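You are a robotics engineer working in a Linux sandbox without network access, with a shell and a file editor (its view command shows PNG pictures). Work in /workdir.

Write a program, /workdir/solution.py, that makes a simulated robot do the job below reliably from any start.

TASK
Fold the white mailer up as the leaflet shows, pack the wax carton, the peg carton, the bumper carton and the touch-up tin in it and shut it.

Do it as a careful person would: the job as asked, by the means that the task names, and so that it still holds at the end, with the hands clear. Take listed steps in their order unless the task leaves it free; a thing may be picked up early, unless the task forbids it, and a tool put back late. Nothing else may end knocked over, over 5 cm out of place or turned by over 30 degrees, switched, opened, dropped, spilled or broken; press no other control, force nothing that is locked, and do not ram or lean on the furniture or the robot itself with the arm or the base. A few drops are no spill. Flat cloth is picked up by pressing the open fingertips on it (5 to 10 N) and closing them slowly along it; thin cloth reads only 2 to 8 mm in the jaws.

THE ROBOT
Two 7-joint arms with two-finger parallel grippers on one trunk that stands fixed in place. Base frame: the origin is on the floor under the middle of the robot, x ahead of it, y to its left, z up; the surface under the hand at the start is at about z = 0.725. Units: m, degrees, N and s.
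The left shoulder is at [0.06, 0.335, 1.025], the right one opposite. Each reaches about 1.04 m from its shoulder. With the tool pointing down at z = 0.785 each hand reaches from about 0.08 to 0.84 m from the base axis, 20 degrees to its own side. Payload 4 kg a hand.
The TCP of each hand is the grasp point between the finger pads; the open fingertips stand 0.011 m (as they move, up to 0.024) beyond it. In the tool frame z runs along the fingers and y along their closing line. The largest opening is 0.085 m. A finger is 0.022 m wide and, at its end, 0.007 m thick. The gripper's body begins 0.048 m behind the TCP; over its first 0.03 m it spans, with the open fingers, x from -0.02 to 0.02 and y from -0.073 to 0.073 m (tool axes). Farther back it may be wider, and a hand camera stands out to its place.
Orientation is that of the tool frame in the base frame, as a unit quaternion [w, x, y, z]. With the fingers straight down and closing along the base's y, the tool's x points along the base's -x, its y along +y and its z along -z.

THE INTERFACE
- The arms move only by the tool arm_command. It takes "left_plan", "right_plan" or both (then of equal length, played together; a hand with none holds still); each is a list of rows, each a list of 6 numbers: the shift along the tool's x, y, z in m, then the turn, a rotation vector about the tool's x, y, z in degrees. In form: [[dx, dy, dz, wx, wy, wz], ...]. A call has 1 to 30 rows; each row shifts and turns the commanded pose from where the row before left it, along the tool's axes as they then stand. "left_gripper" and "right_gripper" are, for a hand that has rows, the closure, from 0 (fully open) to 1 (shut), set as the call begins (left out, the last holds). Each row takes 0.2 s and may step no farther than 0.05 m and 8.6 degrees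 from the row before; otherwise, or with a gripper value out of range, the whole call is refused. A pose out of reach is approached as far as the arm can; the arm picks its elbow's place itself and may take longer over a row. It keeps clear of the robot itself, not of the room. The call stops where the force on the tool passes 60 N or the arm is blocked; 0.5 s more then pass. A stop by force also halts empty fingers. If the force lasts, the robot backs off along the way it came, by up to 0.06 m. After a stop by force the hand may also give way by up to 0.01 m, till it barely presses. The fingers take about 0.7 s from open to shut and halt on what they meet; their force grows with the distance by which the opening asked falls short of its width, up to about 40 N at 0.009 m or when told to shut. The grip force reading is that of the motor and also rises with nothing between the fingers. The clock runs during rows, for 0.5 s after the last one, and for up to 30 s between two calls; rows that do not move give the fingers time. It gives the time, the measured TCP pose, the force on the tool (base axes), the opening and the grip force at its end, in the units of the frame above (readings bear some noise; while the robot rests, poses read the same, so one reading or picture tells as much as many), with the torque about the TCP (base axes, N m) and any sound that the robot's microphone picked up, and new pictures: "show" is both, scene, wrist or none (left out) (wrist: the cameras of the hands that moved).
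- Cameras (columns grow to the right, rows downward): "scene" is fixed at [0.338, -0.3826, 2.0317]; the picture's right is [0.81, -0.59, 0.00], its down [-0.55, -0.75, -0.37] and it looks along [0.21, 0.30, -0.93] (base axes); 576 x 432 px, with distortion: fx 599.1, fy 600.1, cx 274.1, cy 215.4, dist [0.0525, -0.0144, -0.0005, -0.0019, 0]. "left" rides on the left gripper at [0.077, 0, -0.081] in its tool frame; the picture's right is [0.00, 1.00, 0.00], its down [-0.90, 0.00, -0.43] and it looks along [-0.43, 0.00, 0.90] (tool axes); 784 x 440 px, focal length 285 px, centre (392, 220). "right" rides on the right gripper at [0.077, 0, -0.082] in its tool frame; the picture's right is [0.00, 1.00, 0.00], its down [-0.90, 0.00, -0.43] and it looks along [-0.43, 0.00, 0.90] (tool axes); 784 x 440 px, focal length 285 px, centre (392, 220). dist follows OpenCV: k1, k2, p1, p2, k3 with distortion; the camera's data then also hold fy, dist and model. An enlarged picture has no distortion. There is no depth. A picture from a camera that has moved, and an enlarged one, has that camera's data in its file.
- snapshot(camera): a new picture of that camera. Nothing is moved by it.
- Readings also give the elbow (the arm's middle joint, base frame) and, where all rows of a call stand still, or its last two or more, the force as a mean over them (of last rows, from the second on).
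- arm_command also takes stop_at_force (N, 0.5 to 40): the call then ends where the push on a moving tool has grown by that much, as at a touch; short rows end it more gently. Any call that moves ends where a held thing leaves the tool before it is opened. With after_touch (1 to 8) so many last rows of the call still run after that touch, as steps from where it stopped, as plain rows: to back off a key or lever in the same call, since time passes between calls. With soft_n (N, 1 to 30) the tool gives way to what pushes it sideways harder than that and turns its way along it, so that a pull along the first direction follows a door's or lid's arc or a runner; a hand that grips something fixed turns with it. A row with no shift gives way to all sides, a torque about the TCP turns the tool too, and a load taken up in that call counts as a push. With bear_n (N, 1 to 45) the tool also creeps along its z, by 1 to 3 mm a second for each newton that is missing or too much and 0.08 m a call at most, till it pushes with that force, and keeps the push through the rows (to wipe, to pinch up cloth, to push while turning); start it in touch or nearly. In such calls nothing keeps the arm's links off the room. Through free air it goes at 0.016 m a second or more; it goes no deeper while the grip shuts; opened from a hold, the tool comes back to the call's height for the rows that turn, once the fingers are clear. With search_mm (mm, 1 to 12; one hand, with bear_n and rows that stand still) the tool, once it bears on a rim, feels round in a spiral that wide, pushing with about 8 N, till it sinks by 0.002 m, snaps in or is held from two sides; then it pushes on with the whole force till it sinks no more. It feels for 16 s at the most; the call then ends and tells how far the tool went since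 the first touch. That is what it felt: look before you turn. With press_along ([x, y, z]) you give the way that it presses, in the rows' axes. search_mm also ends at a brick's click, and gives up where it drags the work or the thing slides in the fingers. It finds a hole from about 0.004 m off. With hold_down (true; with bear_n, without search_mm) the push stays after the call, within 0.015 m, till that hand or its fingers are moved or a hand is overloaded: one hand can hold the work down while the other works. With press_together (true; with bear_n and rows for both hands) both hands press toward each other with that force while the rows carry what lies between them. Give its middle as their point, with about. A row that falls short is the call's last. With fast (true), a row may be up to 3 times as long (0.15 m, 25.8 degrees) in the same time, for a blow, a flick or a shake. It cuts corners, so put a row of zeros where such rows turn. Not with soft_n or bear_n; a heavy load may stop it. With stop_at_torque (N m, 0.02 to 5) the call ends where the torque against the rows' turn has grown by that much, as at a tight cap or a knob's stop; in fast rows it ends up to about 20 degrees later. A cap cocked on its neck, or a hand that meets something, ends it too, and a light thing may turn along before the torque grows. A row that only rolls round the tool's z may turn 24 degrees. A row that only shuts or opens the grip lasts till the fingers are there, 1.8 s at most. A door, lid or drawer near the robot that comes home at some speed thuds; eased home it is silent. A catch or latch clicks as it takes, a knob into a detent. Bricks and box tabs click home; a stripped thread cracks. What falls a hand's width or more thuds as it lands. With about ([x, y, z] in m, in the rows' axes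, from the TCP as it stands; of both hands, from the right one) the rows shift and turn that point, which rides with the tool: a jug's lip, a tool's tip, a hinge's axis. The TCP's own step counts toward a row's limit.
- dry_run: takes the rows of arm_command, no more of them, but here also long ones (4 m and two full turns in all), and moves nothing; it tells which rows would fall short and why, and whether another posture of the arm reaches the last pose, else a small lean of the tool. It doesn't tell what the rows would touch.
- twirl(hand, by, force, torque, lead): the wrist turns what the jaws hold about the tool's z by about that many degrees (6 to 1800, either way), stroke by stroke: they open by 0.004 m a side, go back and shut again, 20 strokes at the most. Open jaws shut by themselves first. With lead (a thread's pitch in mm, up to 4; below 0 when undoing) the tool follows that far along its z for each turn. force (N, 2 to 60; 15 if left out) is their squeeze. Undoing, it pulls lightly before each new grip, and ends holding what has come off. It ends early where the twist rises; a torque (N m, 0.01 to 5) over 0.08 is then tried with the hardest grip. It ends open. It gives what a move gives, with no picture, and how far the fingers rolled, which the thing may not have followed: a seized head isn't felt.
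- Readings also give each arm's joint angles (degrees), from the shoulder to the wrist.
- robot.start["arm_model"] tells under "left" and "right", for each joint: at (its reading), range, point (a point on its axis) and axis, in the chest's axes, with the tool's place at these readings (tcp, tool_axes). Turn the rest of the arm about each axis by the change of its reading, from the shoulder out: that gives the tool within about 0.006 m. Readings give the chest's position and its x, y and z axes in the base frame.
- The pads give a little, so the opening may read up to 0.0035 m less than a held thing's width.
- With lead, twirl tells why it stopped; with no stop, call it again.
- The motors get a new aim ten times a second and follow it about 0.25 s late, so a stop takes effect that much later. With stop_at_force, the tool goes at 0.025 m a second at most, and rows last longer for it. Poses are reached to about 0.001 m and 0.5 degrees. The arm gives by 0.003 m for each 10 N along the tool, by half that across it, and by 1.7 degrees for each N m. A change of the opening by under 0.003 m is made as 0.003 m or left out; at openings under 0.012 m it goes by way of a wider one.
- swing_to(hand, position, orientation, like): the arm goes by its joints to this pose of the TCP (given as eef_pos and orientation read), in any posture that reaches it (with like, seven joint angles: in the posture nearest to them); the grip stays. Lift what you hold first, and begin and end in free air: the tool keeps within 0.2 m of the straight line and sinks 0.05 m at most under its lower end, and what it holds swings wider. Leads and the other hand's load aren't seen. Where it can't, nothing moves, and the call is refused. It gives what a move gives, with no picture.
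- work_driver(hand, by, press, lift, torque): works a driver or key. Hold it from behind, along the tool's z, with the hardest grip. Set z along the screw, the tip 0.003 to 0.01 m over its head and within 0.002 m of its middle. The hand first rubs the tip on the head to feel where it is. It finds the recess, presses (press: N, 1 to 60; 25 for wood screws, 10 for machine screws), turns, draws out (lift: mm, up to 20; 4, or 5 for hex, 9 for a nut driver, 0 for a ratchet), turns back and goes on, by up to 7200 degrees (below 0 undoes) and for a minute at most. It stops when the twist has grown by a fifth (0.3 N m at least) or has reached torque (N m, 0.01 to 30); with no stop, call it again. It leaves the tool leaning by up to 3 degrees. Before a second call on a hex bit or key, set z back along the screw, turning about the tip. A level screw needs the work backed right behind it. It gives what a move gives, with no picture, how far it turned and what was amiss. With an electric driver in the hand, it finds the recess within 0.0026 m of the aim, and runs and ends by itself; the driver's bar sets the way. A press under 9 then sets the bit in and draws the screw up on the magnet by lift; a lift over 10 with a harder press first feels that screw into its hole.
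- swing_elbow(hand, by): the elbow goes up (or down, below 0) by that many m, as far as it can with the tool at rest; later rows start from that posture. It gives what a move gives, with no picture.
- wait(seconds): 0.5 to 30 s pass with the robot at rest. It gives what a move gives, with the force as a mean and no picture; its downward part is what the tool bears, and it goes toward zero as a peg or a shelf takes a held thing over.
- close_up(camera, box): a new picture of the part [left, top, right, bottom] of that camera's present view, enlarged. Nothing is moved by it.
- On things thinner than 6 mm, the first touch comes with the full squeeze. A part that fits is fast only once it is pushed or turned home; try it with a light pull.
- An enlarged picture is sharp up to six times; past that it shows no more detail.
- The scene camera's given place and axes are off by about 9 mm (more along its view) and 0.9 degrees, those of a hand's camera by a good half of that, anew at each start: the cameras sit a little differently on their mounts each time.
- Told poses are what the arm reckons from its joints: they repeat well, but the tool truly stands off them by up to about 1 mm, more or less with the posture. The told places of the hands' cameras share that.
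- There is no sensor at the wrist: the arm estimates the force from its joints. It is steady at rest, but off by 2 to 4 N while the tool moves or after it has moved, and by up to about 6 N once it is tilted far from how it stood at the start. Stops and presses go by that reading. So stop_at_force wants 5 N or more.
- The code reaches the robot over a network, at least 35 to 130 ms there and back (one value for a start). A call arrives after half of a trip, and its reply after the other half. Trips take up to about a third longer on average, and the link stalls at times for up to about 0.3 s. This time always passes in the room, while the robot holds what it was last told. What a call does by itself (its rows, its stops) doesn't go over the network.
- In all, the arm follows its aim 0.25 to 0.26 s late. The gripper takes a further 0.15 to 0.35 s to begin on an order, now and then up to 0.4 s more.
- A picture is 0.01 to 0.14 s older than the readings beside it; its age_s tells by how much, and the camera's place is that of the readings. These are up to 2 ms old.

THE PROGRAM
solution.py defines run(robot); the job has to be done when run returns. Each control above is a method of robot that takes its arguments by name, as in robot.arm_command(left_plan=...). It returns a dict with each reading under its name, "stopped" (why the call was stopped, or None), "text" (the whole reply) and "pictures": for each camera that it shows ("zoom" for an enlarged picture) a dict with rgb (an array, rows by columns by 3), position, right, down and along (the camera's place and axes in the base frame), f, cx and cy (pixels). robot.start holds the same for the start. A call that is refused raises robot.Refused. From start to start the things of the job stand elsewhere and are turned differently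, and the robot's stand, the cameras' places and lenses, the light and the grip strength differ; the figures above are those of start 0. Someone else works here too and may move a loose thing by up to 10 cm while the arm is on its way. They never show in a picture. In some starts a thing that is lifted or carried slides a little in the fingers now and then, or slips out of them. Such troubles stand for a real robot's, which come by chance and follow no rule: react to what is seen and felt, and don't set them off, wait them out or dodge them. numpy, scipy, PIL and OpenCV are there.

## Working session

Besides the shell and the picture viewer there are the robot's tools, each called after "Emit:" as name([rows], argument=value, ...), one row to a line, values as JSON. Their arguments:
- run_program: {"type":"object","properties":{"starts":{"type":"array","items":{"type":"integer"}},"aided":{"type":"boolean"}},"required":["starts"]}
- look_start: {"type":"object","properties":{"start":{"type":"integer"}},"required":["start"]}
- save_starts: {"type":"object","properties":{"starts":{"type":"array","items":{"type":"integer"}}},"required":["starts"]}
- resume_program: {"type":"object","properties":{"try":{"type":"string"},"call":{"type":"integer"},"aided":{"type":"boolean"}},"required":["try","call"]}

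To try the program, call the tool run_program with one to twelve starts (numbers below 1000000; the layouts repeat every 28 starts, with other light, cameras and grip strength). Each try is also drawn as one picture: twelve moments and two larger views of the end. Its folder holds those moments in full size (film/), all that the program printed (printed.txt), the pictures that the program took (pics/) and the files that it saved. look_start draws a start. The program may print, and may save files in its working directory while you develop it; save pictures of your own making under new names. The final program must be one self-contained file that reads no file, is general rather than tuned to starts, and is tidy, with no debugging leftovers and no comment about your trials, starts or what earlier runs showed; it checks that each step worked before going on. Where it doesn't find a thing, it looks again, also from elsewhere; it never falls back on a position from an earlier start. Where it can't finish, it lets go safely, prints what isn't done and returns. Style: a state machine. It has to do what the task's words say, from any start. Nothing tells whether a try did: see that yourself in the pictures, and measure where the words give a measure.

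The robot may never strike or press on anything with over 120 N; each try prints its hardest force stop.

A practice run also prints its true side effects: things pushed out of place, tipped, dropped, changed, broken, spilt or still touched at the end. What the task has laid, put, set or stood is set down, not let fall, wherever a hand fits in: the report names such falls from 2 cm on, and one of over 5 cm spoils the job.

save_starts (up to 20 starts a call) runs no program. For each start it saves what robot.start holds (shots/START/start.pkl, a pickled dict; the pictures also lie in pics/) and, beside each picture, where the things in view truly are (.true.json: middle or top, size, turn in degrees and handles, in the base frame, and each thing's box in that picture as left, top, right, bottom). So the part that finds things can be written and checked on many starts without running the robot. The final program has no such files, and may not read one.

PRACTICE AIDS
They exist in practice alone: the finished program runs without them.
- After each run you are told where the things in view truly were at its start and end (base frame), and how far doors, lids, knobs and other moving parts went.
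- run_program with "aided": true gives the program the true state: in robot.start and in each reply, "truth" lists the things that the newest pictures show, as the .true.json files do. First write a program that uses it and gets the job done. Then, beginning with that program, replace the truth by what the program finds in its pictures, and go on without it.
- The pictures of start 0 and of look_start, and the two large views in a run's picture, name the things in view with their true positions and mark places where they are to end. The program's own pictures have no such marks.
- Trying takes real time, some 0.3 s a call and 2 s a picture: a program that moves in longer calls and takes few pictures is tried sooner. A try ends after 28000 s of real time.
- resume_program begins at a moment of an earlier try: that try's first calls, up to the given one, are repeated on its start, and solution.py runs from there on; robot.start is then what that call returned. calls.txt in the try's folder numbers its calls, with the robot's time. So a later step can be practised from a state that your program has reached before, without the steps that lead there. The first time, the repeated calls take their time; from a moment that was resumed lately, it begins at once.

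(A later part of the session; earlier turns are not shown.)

Emit:
run_program(starts=[113,116,117,118,121,122,139,112,120,123,124,125], aided=false)

```text
start 113: the program ran to its end; ended at 947 s after 500 calls; force stops 0; side effects: none; picture: runs/069_start113/film.png
truly, at the start (base frame, m): white mailer middle [0.584, -0.089, 0.726], turned -73.0 degrees; wax carton middle [0.865, 0.287, 0.733], turned -156.0 degrees; white mailer inside top [0.588, -0.088, 0.728], turned -73.0 degrees; peg carton middle [0.566, 0.379, 0.735], turned -83.0 degrees; bumper carton middle [0.773, -0.268, 0.734], turned -5.0 degrees; touch-up tin middle [0.58, -0.433, 0.737], turned 56.0 degrees; white mailer right front ear middle [0.529, -0.247, 0.726], turned to -0.0 degrees (shut 90.0, open 0.0); white mailer right inner wall middle [0.648, -0.296, 0.726], turned to 0.0 degrees (shut 90.0, open 0.0); white mailer right wall top middle [0.637, -0.261, 0.726], turned to 0.0 degrees (shut 90.0, open 0.0); white mailer right outer wall middle [0.626, -0.225, 0.726], turned to 0.0 degrees (shut 90.0, open 0.0); white mailer left inner wall middle [0.521, 0.118, 0.726], turned to 0.0 degrees (shut 90.0, open 0.0); white mailer right back ear middle [0.719, -0.189, 0.726], turned to 0.0 degrees (shut 90.0, open 0.0); white mailer left wall top middle [0.531, 0.083, 0.726], turned to 0.0 degrees (shut 90.0, open 0.0); white mailer front wall middle [0.488, -0.118, 0.726], turned to 0.0 degrees (shut 90.0, open 0.0); white mailer left outer wall middle [0.542, 0.047, 0.726], turned to 0.0 degrees (shut 90.0, open 0.0); white mailer left back ear middle [0.64, 0.069, 0.726], turned to 0.0 degrees (shut 90.0, open 0.0)
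truly, at the end (base frame, m): white mailer right wall top middle [0.516, -0.11, 0.794], turned to 92.0 degrees (shut 90.0, open 0.0); white mailer left wall top middle [0.527, 0.1, 0.795], turned to 90.2 degrees (shut 90.0, open 0.0); white mailer lid middle [0.522, -0.005, 0.792], turned to 90.9 degrees (shut 90.0, open 0.0); white mailer right lid wing middle [0.517, -0.102, 0.767], turned to 90.4 degrees (shut 90.0, open 0.0); white mailer left lid wing middle [0.527, 0.092, 0.767], turned to 90.0 degrees (shut 90.0, open 0.0); white mailer right outer wall middle [0.516, -0.113, 0.761], turned to 89.6 degrees (shut 90.0, open 0.0); white mailer right inner wall middle [0.516, -0.106, 0.761], turned to 87.4 degrees (shut 90.0, open 0.0); white mailer left outer wall middle [0.527, 0.103, 0.761], turned to 89.6 degrees (shut 90.0, open 0.0); white mailer left inner wall middle [0.527, 0.096, 0.761], turned to 89.2 degrees (shut 90.0, open 0.0); white mailer front wall middle [0.455, -0.001, 0.76], turned to 89.2 degrees (shut 90.0, open 0.0); white mailer tuck flap middle [0.458, -0.002, 0.759], turned to 88.7 degrees (shut 90.0, open 0.0); white mailer back wall middle [0.587, -0.008, 0.761], turned to 91.1 degrees (shut 90.0, open 0.0)
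truly, parts that move: white mailer right front ear turns from 90 (shut) to 0 (open) degrees: -0 at the start, -76.1 to 158.6 on the way, 89.6 at the end; white mailer right inner wall turns from 90 (shut) to 0 (open) degrees: 0 at the start, 0 to 108.9 on the way, 87.4 at the end; white mailer right wall top turns from 90 (shut) to 0 (open) degrees: 0 at the start, -0.1 to 98.4 on the way, 92 at the end; white mailer right outer wall turns from 90 (shut) to 0 (open) degrees: 0 at the start, -0.3 to 90.4 on the way, 89.6 at the end; white mailer left inner wall turns from 90 (shut) to 0 (open) degrees: 0 at the start, 0 to 115 on the way, 89.2 at the end; white mailer right back ear turns from 90 (shut) to 0 (open) degrees: 0 at the start, -78.9 to 155.8 on the way, 89.6 at the end; white mailer left wall top turns from 90 (shut) to 0 (open) degrees: 0 at the start, -0.1 to 93.4 on the way, 90.2 at the end; white mailer front wall turns from 90 (shut) to 0 (open) degrees: 0 at the start, 0 to 160.7 on the way, 89.2 at the end

start 116: the program ran to its end; ended at 960 s after 512 calls; force stops 0; side effects: none; picture: runs/069_start116/film.png
truly, at the start (base frame, m): white mailer middle [0.554, -0.059, 0.726], turned -98.0 degrees; wax carton middle [0.681, 0.274, 0.733], turned -143.0 degrees; white mailer inside top [0.558, -0.06, 0.728], turned -98.0 degrees; peg carton middle [0.844, 0.191, 0.735], turned -162.0 degrees; bumper carton middle [0.62, -0.351, 0.734], turned -82.0 degrees; touch-up tin middle [0.729, -0.304, 0.737], turned 33.0 degrees; white mailer right inner wall middle [0.525, -0.274, 0.726], turned to 0.0 degrees (shut 90.0, open 0.0); white mailer right wall top middle [0.53, -0.238, 0.726], turned to 0.0 degrees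 (shut 90.0, open 0.0); white mailer left wall top middle [0.578, 0.119, 0.726], turned to 0.0 degrees (shut 90.0, open 0.0); white mailer left inner wall middle [0.583, 0.155, 0.726], turned to 0.0 degrees (shut 90.0, open 0.0); white mailer right outer wall middle [0.535, -0.201, 0.726], turned to 0.0 degrees (shut 90.0, open 0.0); white mailer left front ear middle [0.473, 0.088, 0.726], turned to -0.0 degrees (shut 90.0, open 0.0); white mailer right front ear middle [0.438, -0.18, 0.726], turned to -0.0 degrees (shut 90.0, open 0.0); white mailer left outer wall middle [0.573, 0.082, 0.726], turned to 0.0 degrees (shut 90.0, open 0.0); white mailer right back ear middle [0.634, -0.206, 0.726], turned to 0.0 degrees (shut 90.0, open 0.0); white mailer left back ear middle [0.67, 0.061, 0.726], turned to 0.0 degrees (shut 90.0, open 0.0)
truly, at the end (base frame, m): white mailer right wall top middle [0.518, -0.111, 0.794], turned to 91.1 degrees (shut 90.0, open 0.0); white mailer left wall top middle [0.521, 0.1, 0.795], turned to 89.6 degrees (shut 90.0, open 0.0); white mailer lid middle [0.52, -0.006, 0.792], turned to 90.9 degrees (shut 90.0, open 0.0); white mailer right lid wing middle [0.518, -0.103, 0.767], turned to 90.0 degrees (shut 90.0, open 0.0); white mailer left lid wing middle [0.521, 0.091, 0.767], turned to 90.4 degrees (shut 90.0, open 0.0); white mailer right outer wall middle [0.518, -0.114, 0.761], turned to 89.6 degrees (shut 90.0, open 0.0); white mailer right inner wall middle [0.518, -0.107, 0.761], turned to 88.3 degrees (shut 90.0, open 0.0); white mailer left outer wall middle [0.521, 0.103, 0.761], turned to 89.6 degrees (shut 90.0, open 0.0); white mailer left inner wall middle [0.521, 0.096, 0.761], turned to 89.8 degrees (shut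 90.0, open 0.0); white mailer front wall middle [0.452, -0.005, 0.76], turned to 89.2 degrees (shut 90.0, open 0.0); white mailer tuck flap middle [0.455, -0.005, 0.759], turned to 88.7 degrees (shut 90.0, open 0.0); white mailer back wall middle [0.585, -0.006, 0.761], turned to 91.1 degrees (shut 90.0, open 0.0)
truly, parts that move: white mailer right inner wall turns from 90 (shut) to 0 (open) degrees: 0 at the start, 0 to 109.2 on the way, 88.3 at the end; white mailer right wall top turns from 90 (shut) to 0 (open) degrees: 0 at the start, -0.1 to 99.1 on the way, 91.1 at the end; white mailer left wall top turns from 90 (shut) to 0 (open) degrees: 0 at the start, -0.1 to 92.9 on the way, 89.6 at the end; white mailer left inner wall turns from 90 (shut) to 0 (open) degrees: 0 at the start, 0 to 112.2 on the way, 89.8 at the end; white mailer right outer wall turns from 90 (shut) to 0 (open) degrees: 0 at the start, -0.4 to 90.4 on the way, 89.6 at the end; white mailer left front ear turns from 90 (shut) to 0 (open) degrees: -0 at the start, -77.3 to 159 on the way, 89.6 at the end; white mailer right front ear turns from 90 (shut) to 0 (open) degrees: -0 at the start, -77.3 to 159.2 on the way, 89.6 at the end; white mailer left outer wall turns from 90 (shut) to 0 (open) degrees: 0 at the start, -1 to 90.3 on the way, 89.6 at the end

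start 117: the program ran to its end; ended at 942 s after 486 calls; force stops 0; side effects: none; picture: runs/069_start117/film.png
truly, at the start (base frame, m): white mailer middle [0.554, 0.044, 0.726], turned -121.0 degrees; wax carton middle [0.478, 0.37, 0.733], turned 64.0 degrees; white mailer inside top [0.558, 0.042, 0.728], turned -121.0 degrees; peg carton middle [0.76, 0.302, 0.735], turned 134.0 degrees; bumper carton middle [0.624, -0.257, 0.734], turned 109.0 degrees; touch-up tin middle [0.654, -0.401, 0.737], turned -160.0 degrees; white mailer right back ear middle [0.571, -0.122, 0.726], turned to 0.0 degrees (shut 90.0, open 0.0); white mailer right wall top middle [0.463, -0.111, 0.726], turned to 0.0 degrees (shut 90.0, open 0.0); white mailer right inner wall middle [0.444, -0.142, 0.726], turned to 0.0 degrees (shut 90.0, open 0.0); white mailer right outer wall middle [0.482, -0.078, 0.726], turned to 0.0 degrees (shut 90.0, open 0.0); white mailer right lid wing middle [0.664, -0.163, 0.726], turned to 0.0 degrees (shut 90.0, open 0.0); white mailer right front ear middle [0.4, -0.021, 0.726], turned to -0.0 degrees (shut 90.0, open 0.0); white mailer back wall middle [0.641, -0.007, 0.726], turned to -0.0 degrees (shut 90.0, open 0.0); white mailer front wall middle [0.468, 0.095, 0.726], turned to 0.0 degrees (shut 90.0, open 0.0); white mailer lid middle [0.726, -0.057, 0.726], turned to 0.0 degrees (shut 90.0, open 0.0); white mailer left front ear middle [0.537, 0.211, 0.726], turned to -0.0 degrees (shut 90.0, open 0.0)
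truly, at the end (base frame, m): white mailer right wall top middle [0.51, -0.108, 0.794], turned to 90.7 degrees (shut 90.0, open 0.0); white mailer left wall top middle [0.527, 0.102, 0.794], turned to 90.6 degrees (shut 90.0, open 0.0); white mailer lid middle [0.519, -0.003, 0.792], turned to 90.9 degrees (shut 90.0, open 0.0); white mailer right lid wing middle [0.511, -0.099, 0.767], turned to 90.3 degrees (shut 90.0, open 0.0); white mailer left lid wing middle [0.527, 0.094, 0.767], turned to 90.5 degrees (shut 90.0, open 0.0); white mailer right outer wall middle [0.51, -0.111, 0.761], turned to 89.6 degrees (shut 90.0, open 0.0); white mailer right inner wall middle [0.51, -0.104, 0.761], turned to 88.7 degrees (shut 90.0, open 0.0); white mailer left outer wall middle [0.528, 0.105, 0.761], turned to 89.6 degrees (shut 90.0, open 0.0); white mailer left inner wall middle [0.527, 0.098, 0.761], turned to 88.8 degrees (shut 90.0, open 0.0); white mailer front wall middle [0.452, 0.003, 0.76], turned to 89.2 degrees (shut 90.0, open 0.0); white mailer tuck flap middle [0.455, 0.002, 0.759], turned to 88.7 degrees (shut 90.0, open 0.0); white mailer back wall middle [0.584, -0.008, 0.761], turned to 91.1 degrees (shut 90.0, open 0.0)
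truly, parts that move: white mailer right back ear turns from 90 (shut) to 0 (open) degrees: 0 at the start, -68.6 to 157 on the way, 89.6 at the end; white mailer right wall top turns from 90 (shut) to 0 (open) degrees: 0 at the start, -0.1 to 98.8 on the way, 90.7 at the end; white mailer right inner wall turns from 90 (shut) to 0 (open) degrees: 0 at the start, 0 to 109 on the way, 88.7 at the end; white mailer right outer wall turns from 90 (shut) to 0 (open) degrees: 0 at the start, -0.2 to 90.4 on the way, 89.6 at the end; white mailer right lid wing turns from 90 (shut) to 0 (open) degrees: 0 at the start, -20.2 to 172 on the way, 90.3 at the end; white mailer right front ear turns from 90 (shut) to 0 (open) degrees: -0 at the start, -76.9 to 155.8 on the way, 89.6 at the end; white mailer back wall turns from 90 (shut) to 0 (open) degrees: -0 at the start, -0 to 158.4 on the way, 91.1 at the end; white mailer front wall turns from 90 (shut) to 0 (open) degrees: 0 at the start, 0 to 161 on the way, 89.2 at the end

start 118: the program ran to its end; ended at 957 s after 510 calls; force stops 0; side effects: none; picture: runs/069_start118/film.png
truly, at the start (base frame, m): white mailer middle [0.586, -0.049, 0.726], turned -118.0 degrees; wax carton middle [0.549, 0.254, 0.733], turned 9.0 degrees; white mailer inside top [0.59, -0.05, 0.728], turned -118.0 degrees; peg carton middle [0.828, 0.137, 0.735], turned 161.0 degrees; bumper carton middle [0.584, -0.353, 0.734], turned -154.0 degrees; touch-up tin middle [0.678, -0.388, 0.737], turned -162.0 degrees; white mailer right inner wall middle [0.485, -0.24, 0.726], turned to 0.0 degrees (shut 90.0, open 0.0); white mailer right wall top middle [0.503, -0.208, 0.726], turned to 0.0 degrees (shut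 90.0, open 0.0); white mailer left front ear middle [0.562, 0.117, 0.726], turned to -0.0 degrees (shut 90.0, open 0.0); white mailer right back ear middle [0.611, -0.214, 0.726], turned to 0.0 degrees (shut 90.0, open 0.0); white mailer right outer wall middle [0.52, -0.175, 0.726], turned to 0.0 degrees (shut 90.0, open 0.0); white mailer right lid wing middle [0.707, -0.251, 0.726], turned to 0.0 degrees (shut 90.0, open 0.0); white mailer left wall top middle [0.67, 0.111, 0.726], turned to 0.0 degrees (shut 90.0, open 0.0); white mailer left inner wall middle [0.687, 0.143, 0.726], turned to 0.0 degrees (shut 90.0, open 0.0); white mailer left outer wall middle [0.653, 0.077, 0.726], turned to 0.0 degrees (shut 90.0, open 0.0); white mailer front wall middle [0.498, -0.002, 0.726], turned to 0.0 degrees (shut 90.0, open 0.0)
truly, at the end (base frame, m): white mailer right wall top middle [0.507, -0.111, 0.794], turned to 92.3 degrees (shut 90.0, open 0.0); white mailer left wall top middle [0.519, 0.1, 0.795], turned to 90.3 degrees (shut 90.0, open 0.0); white mailer lid middle [0.513, -0.005, 0.792], turned to 90.9 degrees (shut 90.0, open 0.0); white mailer right lid wing middle [0.508, -0.102, 0.767], turned to 90.3 degrees (shut 90.0, open 0.0); white mailer left lid wing middle [0.518, 0.091, 0.767], turned to 90.2 degrees (shut 90.0, open 0.0); white mailer right outer wall middle [0.507, -0.114, 0.761], turned to 89.6 degrees (shut 90.0, open 0.0); white mailer right inner wall middle [0.507, -0.107, 0.761], turned to 87.1 degrees (shut 90.0, open 0.0); white mailer left outer wall middle [0.519, 0.103, 0.761], turned to 89.6 degrees (shut 90.0, open 0.0); white mailer left inner wall middle [0.519, 0.096, 0.761], turned to 89.1 degrees (shut 90.0, open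 0.0); white mailer front wall middle [0.446, -0.002, 0.76], turned to 89.2 degrees (shut 90.0, open 0.0); white mailer tuck flap middle [0.449, -0.002, 0.759], turned to 88.7 degrees (shut 90.0, open 0.0); white mailer back wall middle [0.579, -0.009, 0.761], turned to 91.1 degrees (shut 90.0, open 0.0)
truly, parts that move: white mailer right inner wall turns from 90 (shut) to 0 (open) degrees: 0 at the start, 0 to 109.8 on the way, 87.1 at the end; white mailer right wall top turns from 90 (shut) to 0 (open) degrees: 0 at the start, -0.1 to 98.8 on the way, 92.3 at the end; white mailer left front ear turns from 90 (shut) to 0 (open) degrees: -0 at the start, -77.2 to 157.7 on the way, 89.6 at the end; white mailer right back ear turns from 90 (shut) to 0 (open) degrees: 0 at the start, -76.1 to 157.5 on the way, 89.6 at the end; white mailer right outer wall turns from 90 (shut) to 0 (open) degrees: 0 at the start, -0.3 to 90.4 on the way, 89.6 at the end; white mailer right lid wing turns from 90 (shut) to 0 (open) degrees: 0 at the start, -20.6 to 172 on the way, 90.3 at the end; white mailer left wall top turns from 90 (shut) to 0 (open) degrees: 0 at the start, -0.1 to 93.8 on the way, 90.3 at the end; white mailer left inner wall turns from 90 (shut) to 0 (open) degrees: 0 at the start, 0 to 115.1 on the way, 89.1 at the end

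start 121: the program ran to its end; ended at 999 s after 521 calls; force stops 0; side effects: none; picture: runs/069_start121/film.png
truly, at the start (base frame, m): white mailer middle [0.562, 0.037, 0.726], turned -70.0 degrees; wax carton middle [0.626, 0.329, 0.733], turned -159.0 degrees; white mailer inside top [0.566, 0.038, 0.728], turned -70.0 degrees; peg carton middle [0.508, 0.489, 0.735], turned -114.0 degrees; bumper carton middle [0.683, -0.366, 0.734], turned 71.0 degrees; touch-up tin middle [0.832, -0.167, 0.737], turned 144.0 degrees; white mailer left inner wall middle [0.488, 0.241, 0.726], turned to 0.0 degrees (shut 90.0, open 0.0); white mailer left wall top middle [0.501, 0.206, 0.726], turned to 0.0 degrees (shut 90.0, open 0.0); white mailer right front ear middle [0.515, -0.124, 0.726], turned to -0.0 degrees (shut 90.0, open 0.0); white mailer left outer wall middle [0.513, 0.171, 0.726], turned to 0.0 degrees (shut 90.0, open 0.0); white mailer front wall middle [0.468, 0.003, 0.726], turned to 0.0 degrees (shut 90.0, open 0.0); white mailer left back ear middle [0.609, 0.198, 0.726], turned to 0.0 degrees (shut 90.0, open 0.0); white mailer right outer wall middle [0.611, -0.097, 0.726], turned to 0.0 degrees (shut 90.0, open 0.0); white mailer left front ear middle [0.423, 0.13, 0.726], turned to -0.0 degrees (shut 90.0, open 0.0); white mailer right wall top middle [0.624, -0.132, 0.726], turned to 0.0 degrees (shut 90.0, open 0.0); white mailer right inner wall middle [0.637, -0.166, 0.726], turned to 0.0 degrees (shut 90.0, open 0.0)
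truly, at the end (base frame, m): white mailer right wall top middle [0.513, -0.106, 0.794], turned to 92.5 degrees (shut 90.0, open 0.0); white mailer left wall top middle [0.518, 0.105, 0.794], turned to 90.7 degrees (shut 90.0, open 0.0); white mailer lid middle [0.516, -0.001, 0.792], turned to 90.9 degrees (shut 90.0, open 0.0); white mailer right lid wing middle [0.513, -0.097, 0.767], turned to 91.0 degrees (shut 90.0, open 0.0); white mailer left lid wing middle [0.518, 0.096, 0.767], turned to 90.4 degrees (shut 90.0, open 0.0); white mailer right outer wall middle [0.512, -0.109, 0.761], turned to 89.6 degrees (shut 90.0, open 0.0); white mailer right inner wall middle [0.513, -0.102, 0.761], turned to 86.9 degrees (shut 90.0, open 0.0); white mailer left outer wall middle [0.518, 0.108, 0.761], turned to 89.6 degrees (shut 90.0, open 0.0); white mailer left inner wall middle [0.518, 0.101, 0.761], turned to 88.7 degrees (shut 90.0, open 0.0); white mailer front wall middle [0.448, 0.001, 0.76], turned to 89.2 degrees (shut 90.0, open 0.0); white mailer tuck flap middle [0.451, 0.001, 0.759], turned to 88.7 degrees (shut 90.0, open 0.0); white mailer back wall middle [0.581, -0.002, 0.761], turned to 91.1 degrees (shut 90.0, open 0.0)
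truly, parts that move: white mailer left inner wall turns from 90 (shut) to 0 (open) degrees: 0 at the start, 0 to 113.3 on the way, 88.7 at the end; white mailer left wall top turns from 90 (shut) to 0 (open) degrees: 0 at the start, -0.1 to 94 on the way, 90.7 at the end; white mailer right front ear turns from 90 (shut) to 0 (open) degrees: -0 at the start, -76.5 to 157.8 on the way, 89.6 at the end; white mailer left outer wall turns from 90 (shut) to 0 (open) degrees: 0 at the start, -0.9 to 90.3 on the way, 89.6 at the end; white mailer front wall turns from 90 (shut) to 0 (open) degrees: 0 at the start, 0 to 160.9 on the way, 89.2 at the end; white mailer left back ear turns from 90 (shut) to 0 (open) degrees: 0 at the start, -23 to 153.4 on the way, 89.6 at the end; white mailer right outer wall turns from 90 (shut) to 0 (open) degrees: 0 at the start, -0.3 to 90.4 on the way, 89.6 at the end; white mailer left front ear turns from 90 (shut) to 0 (open) degrees: -0 at the start, -76.5 to 156.8 on the way, 89.6 at the end

start 122: the program ran to its end; ended at 983 s after 514 calls; force stops 0; side effects: none; picture: runs/069_start122/film.png
truly, at the start (base frame, m): white mailer middle [0.538, 0.1, 0.726], turned -100.0 degrees; wax carton middle [0.708, 0.463, 0.733], turned 12.0 degrees; white mailer inside top [0.542, 0.099, 0.728], turned -100.0 degrees; peg carton middle [0.788, 0.291, 0.735], turned -137.0 degrees; bumper carton middle [0.688, -0.157, 0.734], turned -40.0 degrees; touch-up tin middle [0.56, -0.211, 0.737], turned 36.0 degrees; white mailer left inner wall middle [0.576, 0.313, 0.726], turned to 0.0 degrees (shut 90.0, open 0.0); white mailer left wall top middle [0.57, 0.277, 0.726], turned to 0.0 degrees (shut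 90.0, open 0.0); white mailer left front ear middle [0.464, 0.25, 0.726], turned to -0.0 degrees (shut 90.0, open 0.0); white mailer left outer wall middle [0.563, 0.24, 0.726], turned to 0.0 degrees (shut 90.0, open 0.0); white mailer right wall top middle [0.507, -0.078, 0.726], turned to 0.0 degrees (shut 90.0, open 0.0); white mailer right inner wall middle [0.5, -0.114, 0.726], turned to 0.0 degrees (shut 90.0, open 0.0); white mailer right outer wall middle [0.513, -0.041, 0.726], turned to 0.0 degrees (shut 90.0, open 0.0); white mailer right back ear middle [0.612, -0.051, 0.726], turned to 0.0 degrees (shut 90.0, open 0.0); white mailer left back ear middle [0.66, 0.215, 0.726], turned to 0.0 degrees (shut 90.0, open 0.0); white mailer right front ear middle [0.417, -0.016, 0.726], turned to -0.0 degrees (shut 90.0, open 0.0)
truly, at the end (base frame, m): white mailer left wall top middle [0.524, 0.12, 0.794], turned to 92.2 degrees (shut 90.0, open 0.0); white mailer right wall top middle [0.522, -0.09, 0.794], turned to 92.5 degrees (shut 90.0, open 0.0); white mailer lid middle [0.524, 0.015, 0.792], turned to 90.9 degrees (shut 90.0, open 0.0); white mailer left lid wing middle [0.524, 0.112, 0.767], turned to 90.2 degrees (shut 90.0, open 0.0); white mailer right lid wing middle [0.522, -0.082, 0.767], turned to 89.9 degrees (shut 90.0, open 0.0); white mailer left outer wall middle [0.524, 0.124, 0.761], turned to 89.6 degrees (shut 90.0, open 0.0); white mailer left inner wall middle [0.524, 0.116, 0.761], turned to 87.2 degrees (shut 90.0, open 0.0); white mailer right outer wall middle [0.522, -0.093, 0.761], turned to 89.6 degrees (shut 90.0, open 0.0); white mailer right inner wall middle [0.522, -0.086, 0.761], turned to 86.9 degrees (shut 90.0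, open 0.0); white mailer front wall middle [0.456, 0.016, 0.76], turned to 89.2 degrees (shut 90.0, open 0.0); white mailer tuck flap middle [0.459, 0.016, 0.759], turned to 88.7 degrees (shut 90.0, open 0.0); white mailer back wall middle [0.589, 0.014, 0.761], turned to 91.1 degrees (shut 90.0, open 0.0)
truly, parts that move: white mailer left inner wall turns from 90 (shut) to 0 (open) degrees: 0 at the start, 0 to 103.8 on the way, 87.2 at the end; white mailer left wall top turns from 90 (shut) to 0 (open) degrees: 0 at the start, -0.1 to 95.1 on the way, 92.2 at the end; white mailer left front ear turns from 90 (shut) to 0 (open) degrees: -0 at the start, -76.4 to 157.2 on the way, 89.6 at the end; white mailer left outer wall turns from 90 (shut) to 0 (open) degrees: 0 at the start, -0.2 to 90.4 on the way, 89.6 at the end; white mailer right wall top turns from 90 (shut) to 0 (open) degrees: 0 at the start, -0.1 to 97.8 on the way, 92.5 at the end; white mailer right inner wall turns from 90 (shut) to 0 (open) degrees: 0 at the start, 0 to 110.2 on the way, 86.9 at the end; white mailer right outer wall turns from 90 (shut) to 0 (open) degrees: 0 at the start, -0.2 to 90.4 on the way, 89.6 at the end; white mailer right back ear turns from 90 (shut) to 0 (open) degrees: 0 at the start, -78.9 to 157.1 on the way, 89.6 at the end

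start 139: the program ran to its end; ended at 1022 s after 552 calls; force stops 0; side effects: none; picture: runs/069_start139/film.png
truly, at the start (base frame, m): white mailer middle [0.582, 0.065, 0.726], turned -116.0 degrees; wax carton middle [0.761, 0.398, 0.733], turned -145.0 degrees; white mailer inside top [0.586, 0.063, 0.728], turned -116.0 degrees; peg carton middle [0.632, 0.474, 0.735], turned 55.0 degrees; bumper carton middle [0.892, -0.173, 0.734], turned 82.0 degrees; touch-up tin middle [0.645, -0.238, 0.737], turned 155.0 degrees; white mailer right inner wall middle [0.488, -0.13, 0.726], turned to 0.0 degrees (shut 90.0, open 0.0); white mailer right wall top middle [0.504, -0.097, 0.726], turned to 0.0 degrees (shut 90.0, open 0.0); white mailer right outer wall middle [0.52, -0.064, 0.726], turned to 0.0 degrees (shut 90.0, open 0.0); white mailer right back ear middle [0.613, -0.1, 0.726], turned to 0.0 degrees (shut 90.0, open 0.0); white mailer left front ear middle [0.552, 0.229, 0.726], turned to -0.0 degrees (shut 90.0, open 0.0); white mailer right front ear middle [0.434, -0.014, 0.726], turned to -0.0 degrees (shut 90.0, open 0.0); white mailer front wall middle [0.492, 0.108, 0.726], turned to 0.0 degrees (shut 90.0, open 0.0); white mailer right lid wing middle [0.71, -0.133, 0.726], turned to 0.0 degrees (shut 90.0, open 0.0); white mailer left outer wall middle [0.644, 0.193, 0.726], turned to 0.0 degrees (shut 90.0, open 0.0); white mailer left wall top middle [0.66, 0.227, 0.726], turned to 0.0 degrees (shut 90.0, open 0.0)
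truly, at the end (base frame, m): white mailer right wall top middle [0.544, -0.106, 0.795], turned to 82.7 degrees (shut 90.0, open 0.0); white mailer left wall top middle [0.549, 0.105, 0.795], turned to 90.3 degrees (shut 90.0, open 0.0); white mailer lid middle [0.547, -0.001, 0.792], turned to 91.0 degrees (shut 90.0, open 0.0); white mailer right lid wing middle [0.544, -0.098, 0.767], turned to 89.7 degrees (shut 90.0, open 0.0); white mailer left lid wing middle [0.549, 0.096, 0.767], turned to 90.3 degrees (shut 90.0, open 0.0); white mailer right inner wall middle [0.544, -0.102, 0.762], turned to 96.6 degrees (shut 90.0, open 0.0); white mailer right outer wall middle [0.544, -0.109, 0.761], turned to 89.6 degrees (shut 90.0, open 0.0); white mailer left outer wall middle [0.549, 0.108, 0.761], turned to 89.6 degrees (shut 90.0, open 0.0); white mailer left inner wall middle [0.549, 0.101, 0.761], turned to 89.0 degrees (shut 90.0, open 0.0); white mailer front wall middle [0.479, 0.001, 0.76], turned to 89.4 degrees (shut 90.0, open 0.0); white mailer tuck flap middle [0.482, 0.001, 0.759], turned to 88.6 degrees (shut 90.0, open 0.0); white mailer back wall middle [0.612, -0.002, 0.761], turned to 91.0 degrees (shut 90.0, open 0.0)
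truly, parts that move: white mailer right inner wall turns from 90 (shut) to 0 (open) degrees: 0 at the start, 0 to 109.7 on the way, 96.6 at the end; white mailer right wall top turns from 90 (shut) to 0 (open) degrees: 0 at the start, -0.1 to 98.4 on the way, 82.7 at the end; white mailer right outer wall turns from 90 (shut) to 0 (open) degrees: 0 at the start, -0.2 to 90.4 on the way, 89.6 at the end; white mailer right back ear turns from 90 (shut) to 0 (open) degrees: 0 at the start, -78.9 to 157.7 on the way, 89.6 at the end; white mailer left front ear turns from 90 (shut) to 0 (open) degrees: -0 at the start, -76.1 to 158.4 on the way, 89.6 at the end; white mailer right front ear turns from 90 (shut) to 0 (open) degrees: -0 at the start, -76.1 to 157.7 on the way, 89.6 at the end; white mailer front wall turns from 90 (shut) to 0 (open) degrees: 0 at the start, 0 to 160.8 on the way, 89.4 at the end; white mailer right lid wing turns from 90 (shut) to 0 (open) degrees: 0 at the start, -19.9 to 172 on the way, 89.7 at the end

start 112: the program ran to its end; ended at 957 s after 509 calls; force stops 0; side effects: none; picture: runs/069_start112/film.png
truly, at the start (base frame, m): white mailer middle [0.545, -0.03, 0.726], turned -66.0 degrees; wax carton middle [0.72, 0.282, 0.733], turned -137.0 degrees; white mailer inside top [0.549, -0.029, 0.728], turned -66.0 degrees; peg carton middle [0.582, 0.321, 0.735], turned 34.0 degrees; bumper carton middle [0.795, -0.277, 0.734], turned 89.0 degrees; touch-up tin middle [0.627, -0.339, 0.737], turned -21.0 degrees; white mailer left inner wall middle [0.456, 0.167, 0.726], turned to 0.0 degrees (shut 90.0, open 0.0); white mailer left wall top middle [0.471, 0.134, 0.726], turned to 0.0 degrees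 (shut 90.0, open 0.0); white mailer left back ear middle [0.58, 0.134, 0.726], turned to 0.0 degrees (shut 90.0, open 0.0); white mailer left outer wall middle [0.486, 0.099, 0.726], turned to 0.0 degrees (shut 90.0, open 0.0); white mailer right front ear middle [0.51, -0.194, 0.726], turned to -0.0 degrees (shut 90.0, open 0.0); white mailer left lid wing middle [0.677, 0.164, 0.726], turned to 0.0 degrees (shut 90.0, open 0.0); white mailer left front ear middle [0.399, 0.052, 0.726], turned to -0.0 degrees (shut 90.0, open 0.0); white mailer right outer wall middle [0.604, -0.16, 0.726], turned to 0.0 degrees (shut 90.0, open 0.0); white mailer right wall top middle [0.619, -0.194, 0.726], turned to 0.0 degrees (shut 90.0, open 0.0); white mailer right inner wall middle [0.634, -0.228, 0.726], turned to 0.0 degrees (shut 90.0, open 0.0)
truly, at the end (base frame, m): white mailer right wall top middle [0.517, -0.109, 0.795], turned to 85.0 degrees (shut 90.0, open 0.0); white mailer left wall top middle [0.52, 0.101, 0.794], turned to 92.4 degrees (shut 90.0, open 0.0); white mailer lid middle [0.519, -0.004, 0.792], turned to 90.9 degrees (shut 90.0, open 0.0); white mailer right lid wing middle [0.517, -0.101, 0.767], turned to 90.3 degrees (shut 90.0, open 0.0); white mailer left lid wing middle [0.52, 0.092, 0.767], turned to 91.1 degrees (shut 90.0, open 0.0); white mailer right inner wall middle [0.517, -0.105, 0.762], turned to 94.3 degrees (shut 90.0, open 0.0); white mailer right outer wall middle [0.517, -0.113, 0.761], turned to 89.6 degrees (shut 90.0, open 0.0); white mailer left outer wall middle [0.52, 0.104, 0.761], turned to 89.6 degrees (shut 90.0, open 0.0); white mailer left inner wall middle [0.52, 0.097, 0.761], turned to 87.0 degrees (shut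 90.0, open 0.0); white mailer front wall middle [0.452, -0.003, 0.76], turned to 89.2 degrees (shut 90.0, open 0.0); white mailer tuck flap middle [0.455, -0.003, 0.759], turned to 88.7 degrees (shut 90.0, open 0.0); white mailer back wall middle [0.584, -0.005, 0.761], turned to 91.1 degrees (shut 90.0, open 0.0)
truly, parts that move: white mailer left inner wall turns from 90 (shut) to 0 (open) degrees: 0 at the start, 0 to 108.9 on the way, 87 at the end; white mailer left wall top turns from 90 (shut) to 0 (open) degrees: 0 at the start, -0.1 to 97.9 on the way, 92.4 at the end; white mailer left back ear turns from 90 (shut) to 0 (open) degrees: 0 at the start, -39.9 to 156.8 on the way, 89.6 at the end; white mailer left outer wall turns from 90 (shut) to 0 (open) degrees: 0 at the start, -0.5 to 90.4 on the way, 89.6 at the end; white mailer right front ear turns from 90 (shut) to 0 (open) degrees: -0 at the start, -76.1 to 156.6 on the way, 89.6 at the end; white mailer left lid wing turns from 90 (shut) to 0 (open) degrees: 0 at the start, 0 to 172 on the way, 91.1 at the end; white mailer left front ear turns from 90 (shut) to 0 (open) degrees: -0 at the start, -76.1 to 156.7 on the way, 89.6 at the end; white mailer right outer wall turns from 90 (shut) to 0 (open) degrees: 0 at the start, -0.3 to 90.4 on the way, 89.6 at the end

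start 120: the program ran to its end; ended at 1031 s after 532 calls; force stops 0; side effects: none; picture: runs/069_start120/film.png
truly, at the start (base frame, m): white mailer middle [0.689, -0.015, 0.726], turned 62.0 degrees; wax carton middle [0.659, 0.276, 0.733], turned -22.0 degrees; white mailer inside top [0.685, -0.013, 0.728], turned 62.0 degrees; peg carton middle [0.65, 0.373, 0.735], turned 176.0 degrees; bumper carton middle [0.72, -0.368, 0.734], turned 156.0 degrees; touch-up tin middle [0.622, -0.356, 0.737], turned -162.0 degrees; white mailer right lid wing middle [0.568, 0.187, 0.726], turned to 0.0 degrees (shut 90.0, open 0.0); white mailer tuck flap middle [0.428, 0.122, 0.726], turned to -0.0 degrees (shut 90.0, open 0.0); white mailer lid middle [0.512, 0.078, 0.726], turned to 0.0 degrees (shut 90.0, open 0.0); white mailer right back ear middle [0.664, 0.151, 0.726], turned to 0.0 degrees (shut 90.0, open 0.0); white mailer back wall middle [0.6, 0.032, 0.726], turned to -0.0 degrees (shut 90.0, open 0.0); white mailer left inner wall middle [0.588, -0.207, 0.726], turned to 0.0 degrees (shut 90.0, open 0.0); white mailer left lid wing middle [0.454, -0.03, 0.726], turned to 0.0 degrees (shut 90.0, open 0.0); white mailer left wall top middle [0.605, -0.174, 0.726], turned to 0.0 degrees (shut 90.0, open 0.0); white mailer left back ear middle [0.538, -0.088, 0.726], turned to 0.0 degrees (shut 90.0, open 0.0); white mailer left outer wall middle [0.622, -0.141, 0.726], turned to 0.0 degrees (shut 90.0, open 0.0)
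truly, at the end (base frame, m): white mailer left wall top middle [0.521, 0.104, 0.795], turned to 90.0 degrees (shut 90.0, open 0.0); white mailer right wall top middle [0.517, -0.107, 0.794], turned to 92.4 degrees (shut 90.0, open 0.0); white mailer lid middle [0.519, -0.002, 0.792], turned to 90.9 degrees (shut 90.0, open 0.0); white mailer left lid wing middle [0.521, 0.095, 0.767], turned to 90.0 degrees (shut 90.0, open 0.0); white mailer right lid wing middle [0.517, -0.098, 0.767], turned to 90.1 degrees (shut 90.0, open 0.0); white mailer left outer wall middle [0.521, 0.107, 0.761], turned to 89.6 degrees (shut 90.0, open 0.0); white mailer left inner wall middle [0.521, 0.1, 0.761], turned to 89.4 degrees (shut 90.0, open 0.0); white mailer right outer wall middle [0.517, -0.11, 0.761], turned to 89.6 degrees (shut 90.0, open 0.0); white mailer right inner wall middle [0.517, -0.103, 0.761], turned to 87.0 degrees (shut 90.0, open 0.0); white mailer front wall middle [0.452, 0.0, 0.76], turned to 89.2 degrees (shut 90.0, open 0.0); white mailer tuck flap middle [0.455, 0.0, 0.759], turned to 88.7 degrees (shut 90.0, open 0.0); white mailer back wall middle [0.585, -0.003, 0.761], turned to 91.1 degrees (shut 90.0, open 0.0)
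truly, parts that move: white mailer right lid wing turns from 90 (shut) to 0 (open) degrees: 0 at the start, -20.6 to 172 on the way, 90.1 at the end; white mailer tuck flap turns from 90 (shut) to 0 (open) degrees: -0 at the start, -0 to 114 on the way, 88.7 at the end; white mailer lid turns from 90 (shut) to 0 (open) degrees: 0 at the start, -60.6 to 90.9 on the way, 90.9 at the end; white mailer right back ear turns from 90 (shut) to 0 (open) degrees: 0 at the start, -68.5 to 156.4 on the way, 89.6 at the end; white mailer back wall turns from 90 (shut) to 0 (open) degrees: -0 at the start, -0 to 158.4 on the way, 91.1 at the end; white mailer left inner wall turns from 90 (shut) to 0 (open) degrees: 0 at the start, 0 to 117.4 on the way, 89.4 at the end; white mailer left lid wing turns from 90 (shut) to 0 (open) degrees: 0 at the start, -0.1 to 172 on the way, 90 at the end; white mailer left wall top turns from 90 (shut) to 0 (open) degrees: 0 at the start, -0.1 to 93.6 on the way, 90 at the end

start 123: the program ran to its end; ended at 1045 s after 535 calls; force stops 0; side effects: none; picture: runs/069_start123/film.png
truly, at the start (base frame, m): white mailer middle [0.56, -0.016, 0.726], turned -67.0 degrees; wax carton middle [0.599, 0.387, 0.733], turned 4.0 degrees; white mailer inside top [0.564, -0.015, 0.728], turned -67.0 degrees; peg carton middle [0.703, 0.286, 0.735], turned -53.0 degrees; bumper carton middle [0.839, -0.29, 0.734], turned 172.0 degrees; touch-up tin middle [0.516, -0.282, 0.737], turned 180.0 degrees; white mailer right front ear middle [0.521, -0.179, 0.726], turned to -0.0 degrees (shut 90.0, open 0.0); white mailer right outer wall middle [0.615, -0.148, 0.726], turned to 0.0 degrees (shut 90.0, open 0.0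); white mailer right wall top middle [0.63, -0.182, 0.726], turned to 0.0 degrees (shut 90.0, open 0.0); white mailer right inner wall middle [0.644, -0.216, 0.726], turned to 0.0 degrees (shut 90.0, open 0.0); white mailer left inner wall middle [0.476, 0.183, 0.726], turned to 0.0 degrees (shut 90.0, open 0.0); white mailer front wall middle [0.468, -0.055, 0.726], turned to 0.0 degrees (shut 90.0, open 0.0); white mailer left wall top middle [0.49, 0.15, 0.726], turned to 0.0 degrees (shut 90.0, open 0.0); white mailer left outer wall middle [0.505, 0.115, 0.726], turned to 0.0 degrees (shut 90.0, open 0.0); white mailer left back ear middle [0.599, 0.146, 0.726], turned to 0.0 degrees (shut 90.0, open 0.0); white mailer left front ear middle [0.416, 0.07, 0.726], turned to -0.0 degrees (shut 90.0, open 0.0)
truly, at the end (base frame, m): white mailer left wall top middle [0.523, 0.106, 0.794], turned to 90.6 degrees (shut 90.0, open 0.0); white mailer right wall top middle [0.522, -0.104, 0.794], turned to 91.1 degrees (shut 90.0, open 0.0); white mailer lid middle [0.523, 0.001, 0.792], turned to 91.0 degrees (shut 90.0, open 0.0); white mailer left lid wing middle [0.523, 0.098, 0.767], turned to 90.5 degrees (shut 90.0, open 0.0); white mailer right lid wing middle [0.522, -0.096, 0.767], turned to 90.7 degrees (shut 90.0, open 0.0); white mailer left outer wall middle [0.523, 0.109, 0.761], turned to 89.6 degrees (shut 90.0, open 0.0); white mailer left inner wall middle [0.523, 0.102, 0.761], turned to 88.7 degrees (shut 90.0, open 0.0); white mailer right outer wall middle [0.522, -0.108, 0.761], turned to 89.6 degrees (shut 90.0, open 0.0); white mailer right inner wall middle [0.522, -0.101, 0.761], turned to 88.3 degrees (shut 90.0, open 0.0); white mailer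 front wall middle [0.456, 0.001, 0.76], turned to 89.3 degrees (shut 90.0, open 0.0); white mailer tuck flap middle [0.459, 0.001, 0.759], turned to 88.6 degrees (shut 90.0, open 0.0); white mailer back wall middle [0.588, 0.001, 0.761], turned to 91.0 degrees (shut 90.0, open 0.0)
truly, parts that move: white mailer right front ear turns from 90 (shut) to 0 (open) degrees: -0 at the start, -76.8 to 158.7 on the way, 89.6 at the end; white mailer right outer wall turns from 90 (shut) to 0 (open) degrees: 0 at the start, -0.4 to 90.4 on the way, 89.6 at the end; white mailer right wall top turns from 90 (shut) to 0 (open) degrees: 0 at the start, -0.1 to 98.3 on the way, 91.1 at the end; white mailer right inner wall turns from 90 (shut) to 0 (open) degrees: 0 at the start, 0 to 109 on the way, 88.3 at the end; white mailer left inner wall turns from 90 (shut) to 0 (open) degrees: 0 at the start, 0 to 113 on the way, 88.7 at the end; white mailer front wall turns from 90 (shut) to 0 (open) degrees: 0 at the start, 0 to 161 on the way, 89.3 at the end; white mailer left wall top turns from 90 (shut) to 0 (open) degrees: 0 at the start, -0.1 to 94.1 on the way, 90.6 at the end; white mailer left outer wall turns from 90 (shut) to 0 (open) degrees: 0 at the start, -0.4 to 90.4 on the way, 89.6 at the end

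start 124: the program ran to its end; ended at 953 s after 502 calls; force stops 0; side effects: none; picture: runs/069_start124/film.png
truly, at the start (base frame, m): white mailer middle [0.548, -0.125, 0.726], turned -88.0 degrees; wax carton middle [0.735, 0.147, 0.733], turned 64.0 degrees; white mailer inside top [0.552, -0.125, 0.728], turned -88.0 degrees; peg carton middle [0.906, 0.203, 0.735], turned -41.0 degrees; bumper carton middle [0.733, -0.375, 0.734], turned -171.0 degrees; touch-up tin middle [0.607, -0.515, 0.737], turned 168.0 degrees; white mailer left inner wall middle [0.539, 0.092, 0.726], turned to 0.0 degrees (shut 90.0, open 0.0); white mailer left wall top middle [0.541, 0.055, 0.726], turned to 0.0 degrees (shut 90.0, open 0.0); white mailer left outer wall middle [0.542, 0.018, 0.726], turned to 0.0 degrees (shut 90.0, open 0.0); white mailer left front ear middle [0.443, 0.006, 0.726], turned to -0.0 degrees (shut 90.0, open 0.0); white mailer left back ear middle [0.642, 0.014, 0.726], turned to 0.0 degrees (shut 90.0, open 0.0); white mailer right front ear middle [0.454, -0.263, 0.726], turned to -0.0 degrees (shut 90.0, open 0.0); white mailer right outer wall middle [0.554, -0.267, 0.726], turned to 0.0 degrees (shut 90.0, open 0.0); white mailer right wall top middle [0.555, -0.304, 0.726], turned to 0.0 degrees (shut 90.0, open 0.0); white mailer right inner wall middle [0.556, -0.341, 0.726], turned to 0.0 degrees (shut 90.0, open 0.0); white mailer front wall middle [0.448, -0.129, 0.726], turned to 0.0 degrees (shut 90.0, open 0.0)
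truly, at the end (base frame, m): white mailer left wall top middle [0.515, 0.102, 0.794], turned to 91.0 degrees (shut 90.0, open 0.0); white mailer right wall top middle [0.512, -0.109, 0.794], turned to 91.9 degrees (shut 90.0, open 0.0); white mailer lid middle [0.514, -0.003, 0.792], turned to 90.9 degrees (shut 90.0, open 0.0); white mailer left lid wing middle [0.515, 0.093, 0.767], turned to 90.3 degrees (shut 90.0, open 0.0); white mailer right lid wing middle [0.512, -0.1, 0.767], turned to 90.3 degrees (shut 90.0, open 0.0); white mailer left outer wall middle [0.515, 0.105, 0.761], turned to 89.6 degrees (shut 90.0, open 0.0); white mailer right outer wall middle [0.512, -0.112, 0.761], turned to 89.6 degrees (shut 90.0, open 0.0); white mailer left inner wall middle [0.515, 0.098, 0.761], turned to 88.3 degrees (shut 90.0, open 0.0); white mailer right inner wall middle [0.512, -0.105, 0.761], turned to 87.5 degrees (shut 90.0, open 0.0); white mailer front wall middle [0.446, -0.002, 0.76], turned to 89.2 degrees (shut 90.0, open 0.0); white mailer tuck flap middle [0.449, -0.002, 0.759], turned to 88.7 degrees (shut 90.0, open 0.0); white mailer back wall middle [0.579, -0.005, 0.761], turned to 91.1 degrees (shut 90.0, open 0.0)
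truly, parts that move: white mailer left inner wall turns from 90 (shut) to 0 (open) degrees: 0 at the start, 0 to 113.3 on the way, 88.3 at the end; white mailer left wall top turns from 90 (shut) to 0 (open) degrees: 0 at the start, -0.1 to 94.5 on the way, 91 at the end; white mailer left outer wall turns from 90 (shut) to 0 (open) degrees: 0 at the start, -0.6 to 90.3 on the way, 89.6 at the end; white mailer left front ear turns from 90 (shut) to 0 (open) degrees: -0 at the start, -76.8 to 158.2 on the way, 89.6 at the end; white mailer left back ear turns from 90 (shut) to 0 (open) degrees: 0 at the start, -33.3 to 153.4 on the way, 89.6 at the end; white mailer right front ear turns from 90 (shut) to 0 (open) degrees: -0 at the start, -76.8 to 157.2 on the way, 89.6 at the end; white mailer right outer wall turns from 90 (shut) to 0 (open) degrees: 0 at the start, -0.1 to 90.4 on the way, 89.6 at the end; white mailer right wall top turns from 90 (shut) to 0 (open) degrees: 0 at the start, -0.1 to 99 on the way, 91.9 at the end

start 125: the program ran to its end; ended at 1240 s after 619 calls; force stops 0; side effects: none; picture: runs/069_start125/film.png
truly, at the start (base frame, m): white mailer middle [0.667, -0.096, 0.726], turned 93.0 degrees; wax carton middle [0.593, 0.235, 0.733], turned 174.0 degrees; white mailer inside top [0.663, -0.096, 0.728], turned 93.0 degrees; peg carton middle [0.733, 0.3, 0.735], turned 140.0 degrees; bumper carton middle [0.492, -0.308, 0.734], turned 40.0 degrees; touch-up tin middle [0.851, -0.398, 0.737], turned -179.0 degrees; white mailer right back ear middle [0.561, 0.034, 0.726], turned to 0.0 degrees (shut 90.0, open 0.0); white mailer right inner wall middle [0.656, 0.12, 0.726], turned to 0.0 degrees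 (shut 90.0, open 0.0); white mailer right lid wing middle [0.461, 0.016, 0.726], turned to 0.0 degrees (shut 90.0, open 0.0); white mailer right wall top middle [0.658, 0.083, 0.726], turned to 0.0 degrees (shut 90.0, open 0.0); white mailer right outer wall middle [0.66, 0.046, 0.726], turned to 0.0 degrees (shut 90.0, open 0.0); white mailer left lid wing middle [0.473, -0.229, 0.726], turned to 0.0 degrees (shut 90.0, open 0.0); white mailer left back ear middle [0.575, -0.236, 0.726], turned to 0.0 degrees (shut 90.0, open 0.0); white mailer lid middle [0.468, -0.106, 0.726], turned to 0.0 degrees (shut 90.0, open 0.0); white mailer back wall middle [0.567, -0.101, 0.726], turned to -0.0 degrees (shut 90.0, open 0.0); white mailer right front ear middle [0.76, 0.043, 0.726], turned to -0.0 degrees (shut 90.0, open 0.0)
truly, at the end (base frame, m): white mailer left wall top middle [0.526, 0.112, 0.794], turned to 92.4 degrees (shut 90.0, open 0.0); white mailer right wall top middle [0.519, -0.098, 0.794], turned to 92.0 degrees (shut 90.0, open 0.0); white mailer lid middle [0.522, 0.007, 0.792], turned to 90.9 degrees (shut 90.0, open 0.0); white mailer left lid wing middle [0.525, 0.104, 0.767], turned to 90.5 degrees (shut 90.0, open 0.0); white mailer right lid wing middle [0.519, -0.089, 0.767], turned to 90.4 degrees (shut 90.0, open 0.0); white mailer left outer wall middle [0.526, 0.116, 0.761], turned to 89.6 degrees (shut 90.0, open 0.0); white mailer left inner wall middle [0.525, 0.109, 0.761], turned to 87.0 degrees (shut 90.0, open 0.0); white mailer right outer wall middle [0.519, -0.101, 0.761], turned to 89.6 degrees (shut 90.0, open 0.0); white mailer right inner wall middle [0.519, -0.094, 0.761], turned to 87.4 degrees (shut 90.0, open 0.0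); white mailer front wall middle [0.455, 0.009, 0.76], turned to 89.2 degrees (shut 90.0, open 0.0); white mailer tuck flap middle [0.458, 0.009, 0.759], turned to 88.7 degrees (shut 90.0, open 0.0); white mailer back wall middle [0.588, 0.005, 0.761], turned to 91.1 degrees (shut 90.0, open 0.0)
truly, parts that move: white mailer right back ear turns from 90 (shut) to 0 (open) degrees: 0 at the start, -78.9 to 157.5 on the way, 89.6 at the end; white mailer right inner wall turns from 90 (shut) to 0 (open) degrees: 0 at the start, 0 to 108.2 on the way, 87.4 at the end; white mailer right lid wing turns from 90 (shut) to 0 (open) degrees: 0 at the start, -19.7 to 172 on the way, 90.4 at the end; white mailer right wall top turns from 90 (shut) to 0 (open) degrees: 0 at the start, -0.1 to 98.9 on the way, 92 at the end; white mailer right outer wall turns from 90 (shut) to 0 (open) degrees: 0 at the start, -0.2 to 90.4 on the way, 89.6 at the end; white mailer left lid wing turns from 90 (shut) to 0 (open) degrees: 0 at the start, 0 to 172 on the way, 90.5 at the end; white mailer left back ear turns from 90 (shut) to 0 (open) degrees: 0 at the start, -39.7 to 154.1 on the way, 89.6 at the end; white mailer lid turns from 90 (shut) to 0 (open) degrees: 0 at the start, -64.5 to 90.9 on the way, 90.9 at the end
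```

```bash
cd /workdir/runs; cat 069_*/printed.txt | head; ls 069_start139/pics | tail -12; python3 - <<'E'
import glob,cv2,numpy as np,os,re
tiles=[]
for d in sorted(glob.glob('069_start*')):
    P=sorted(glob.glob(d+'/pics/*_right.png'))
    k=-3 if '139' not in d else -5
    im=cv2.imread(P[k]); im=im[20:260,232:552]; im=cv2.resize(im,(400,300),interpolation=cv2.INTER_CUBIC)
    cv2.putText(im,d[9:],(4,20),0,.7,(0,255,255),2); tiles.append(im)
cv2.imwrite('/tmp/m.png',np.vstack([np.hstack(tiles[i:i+4]) for i in range(0,12,4)]))
E
```

```text
595_left.json
595_left.png
596_right.json
596_right.png
602_left.json
602_left.png
603_right.json
603_right.png
606_left.json
606_left.png
607_right.json
607_right.png
```

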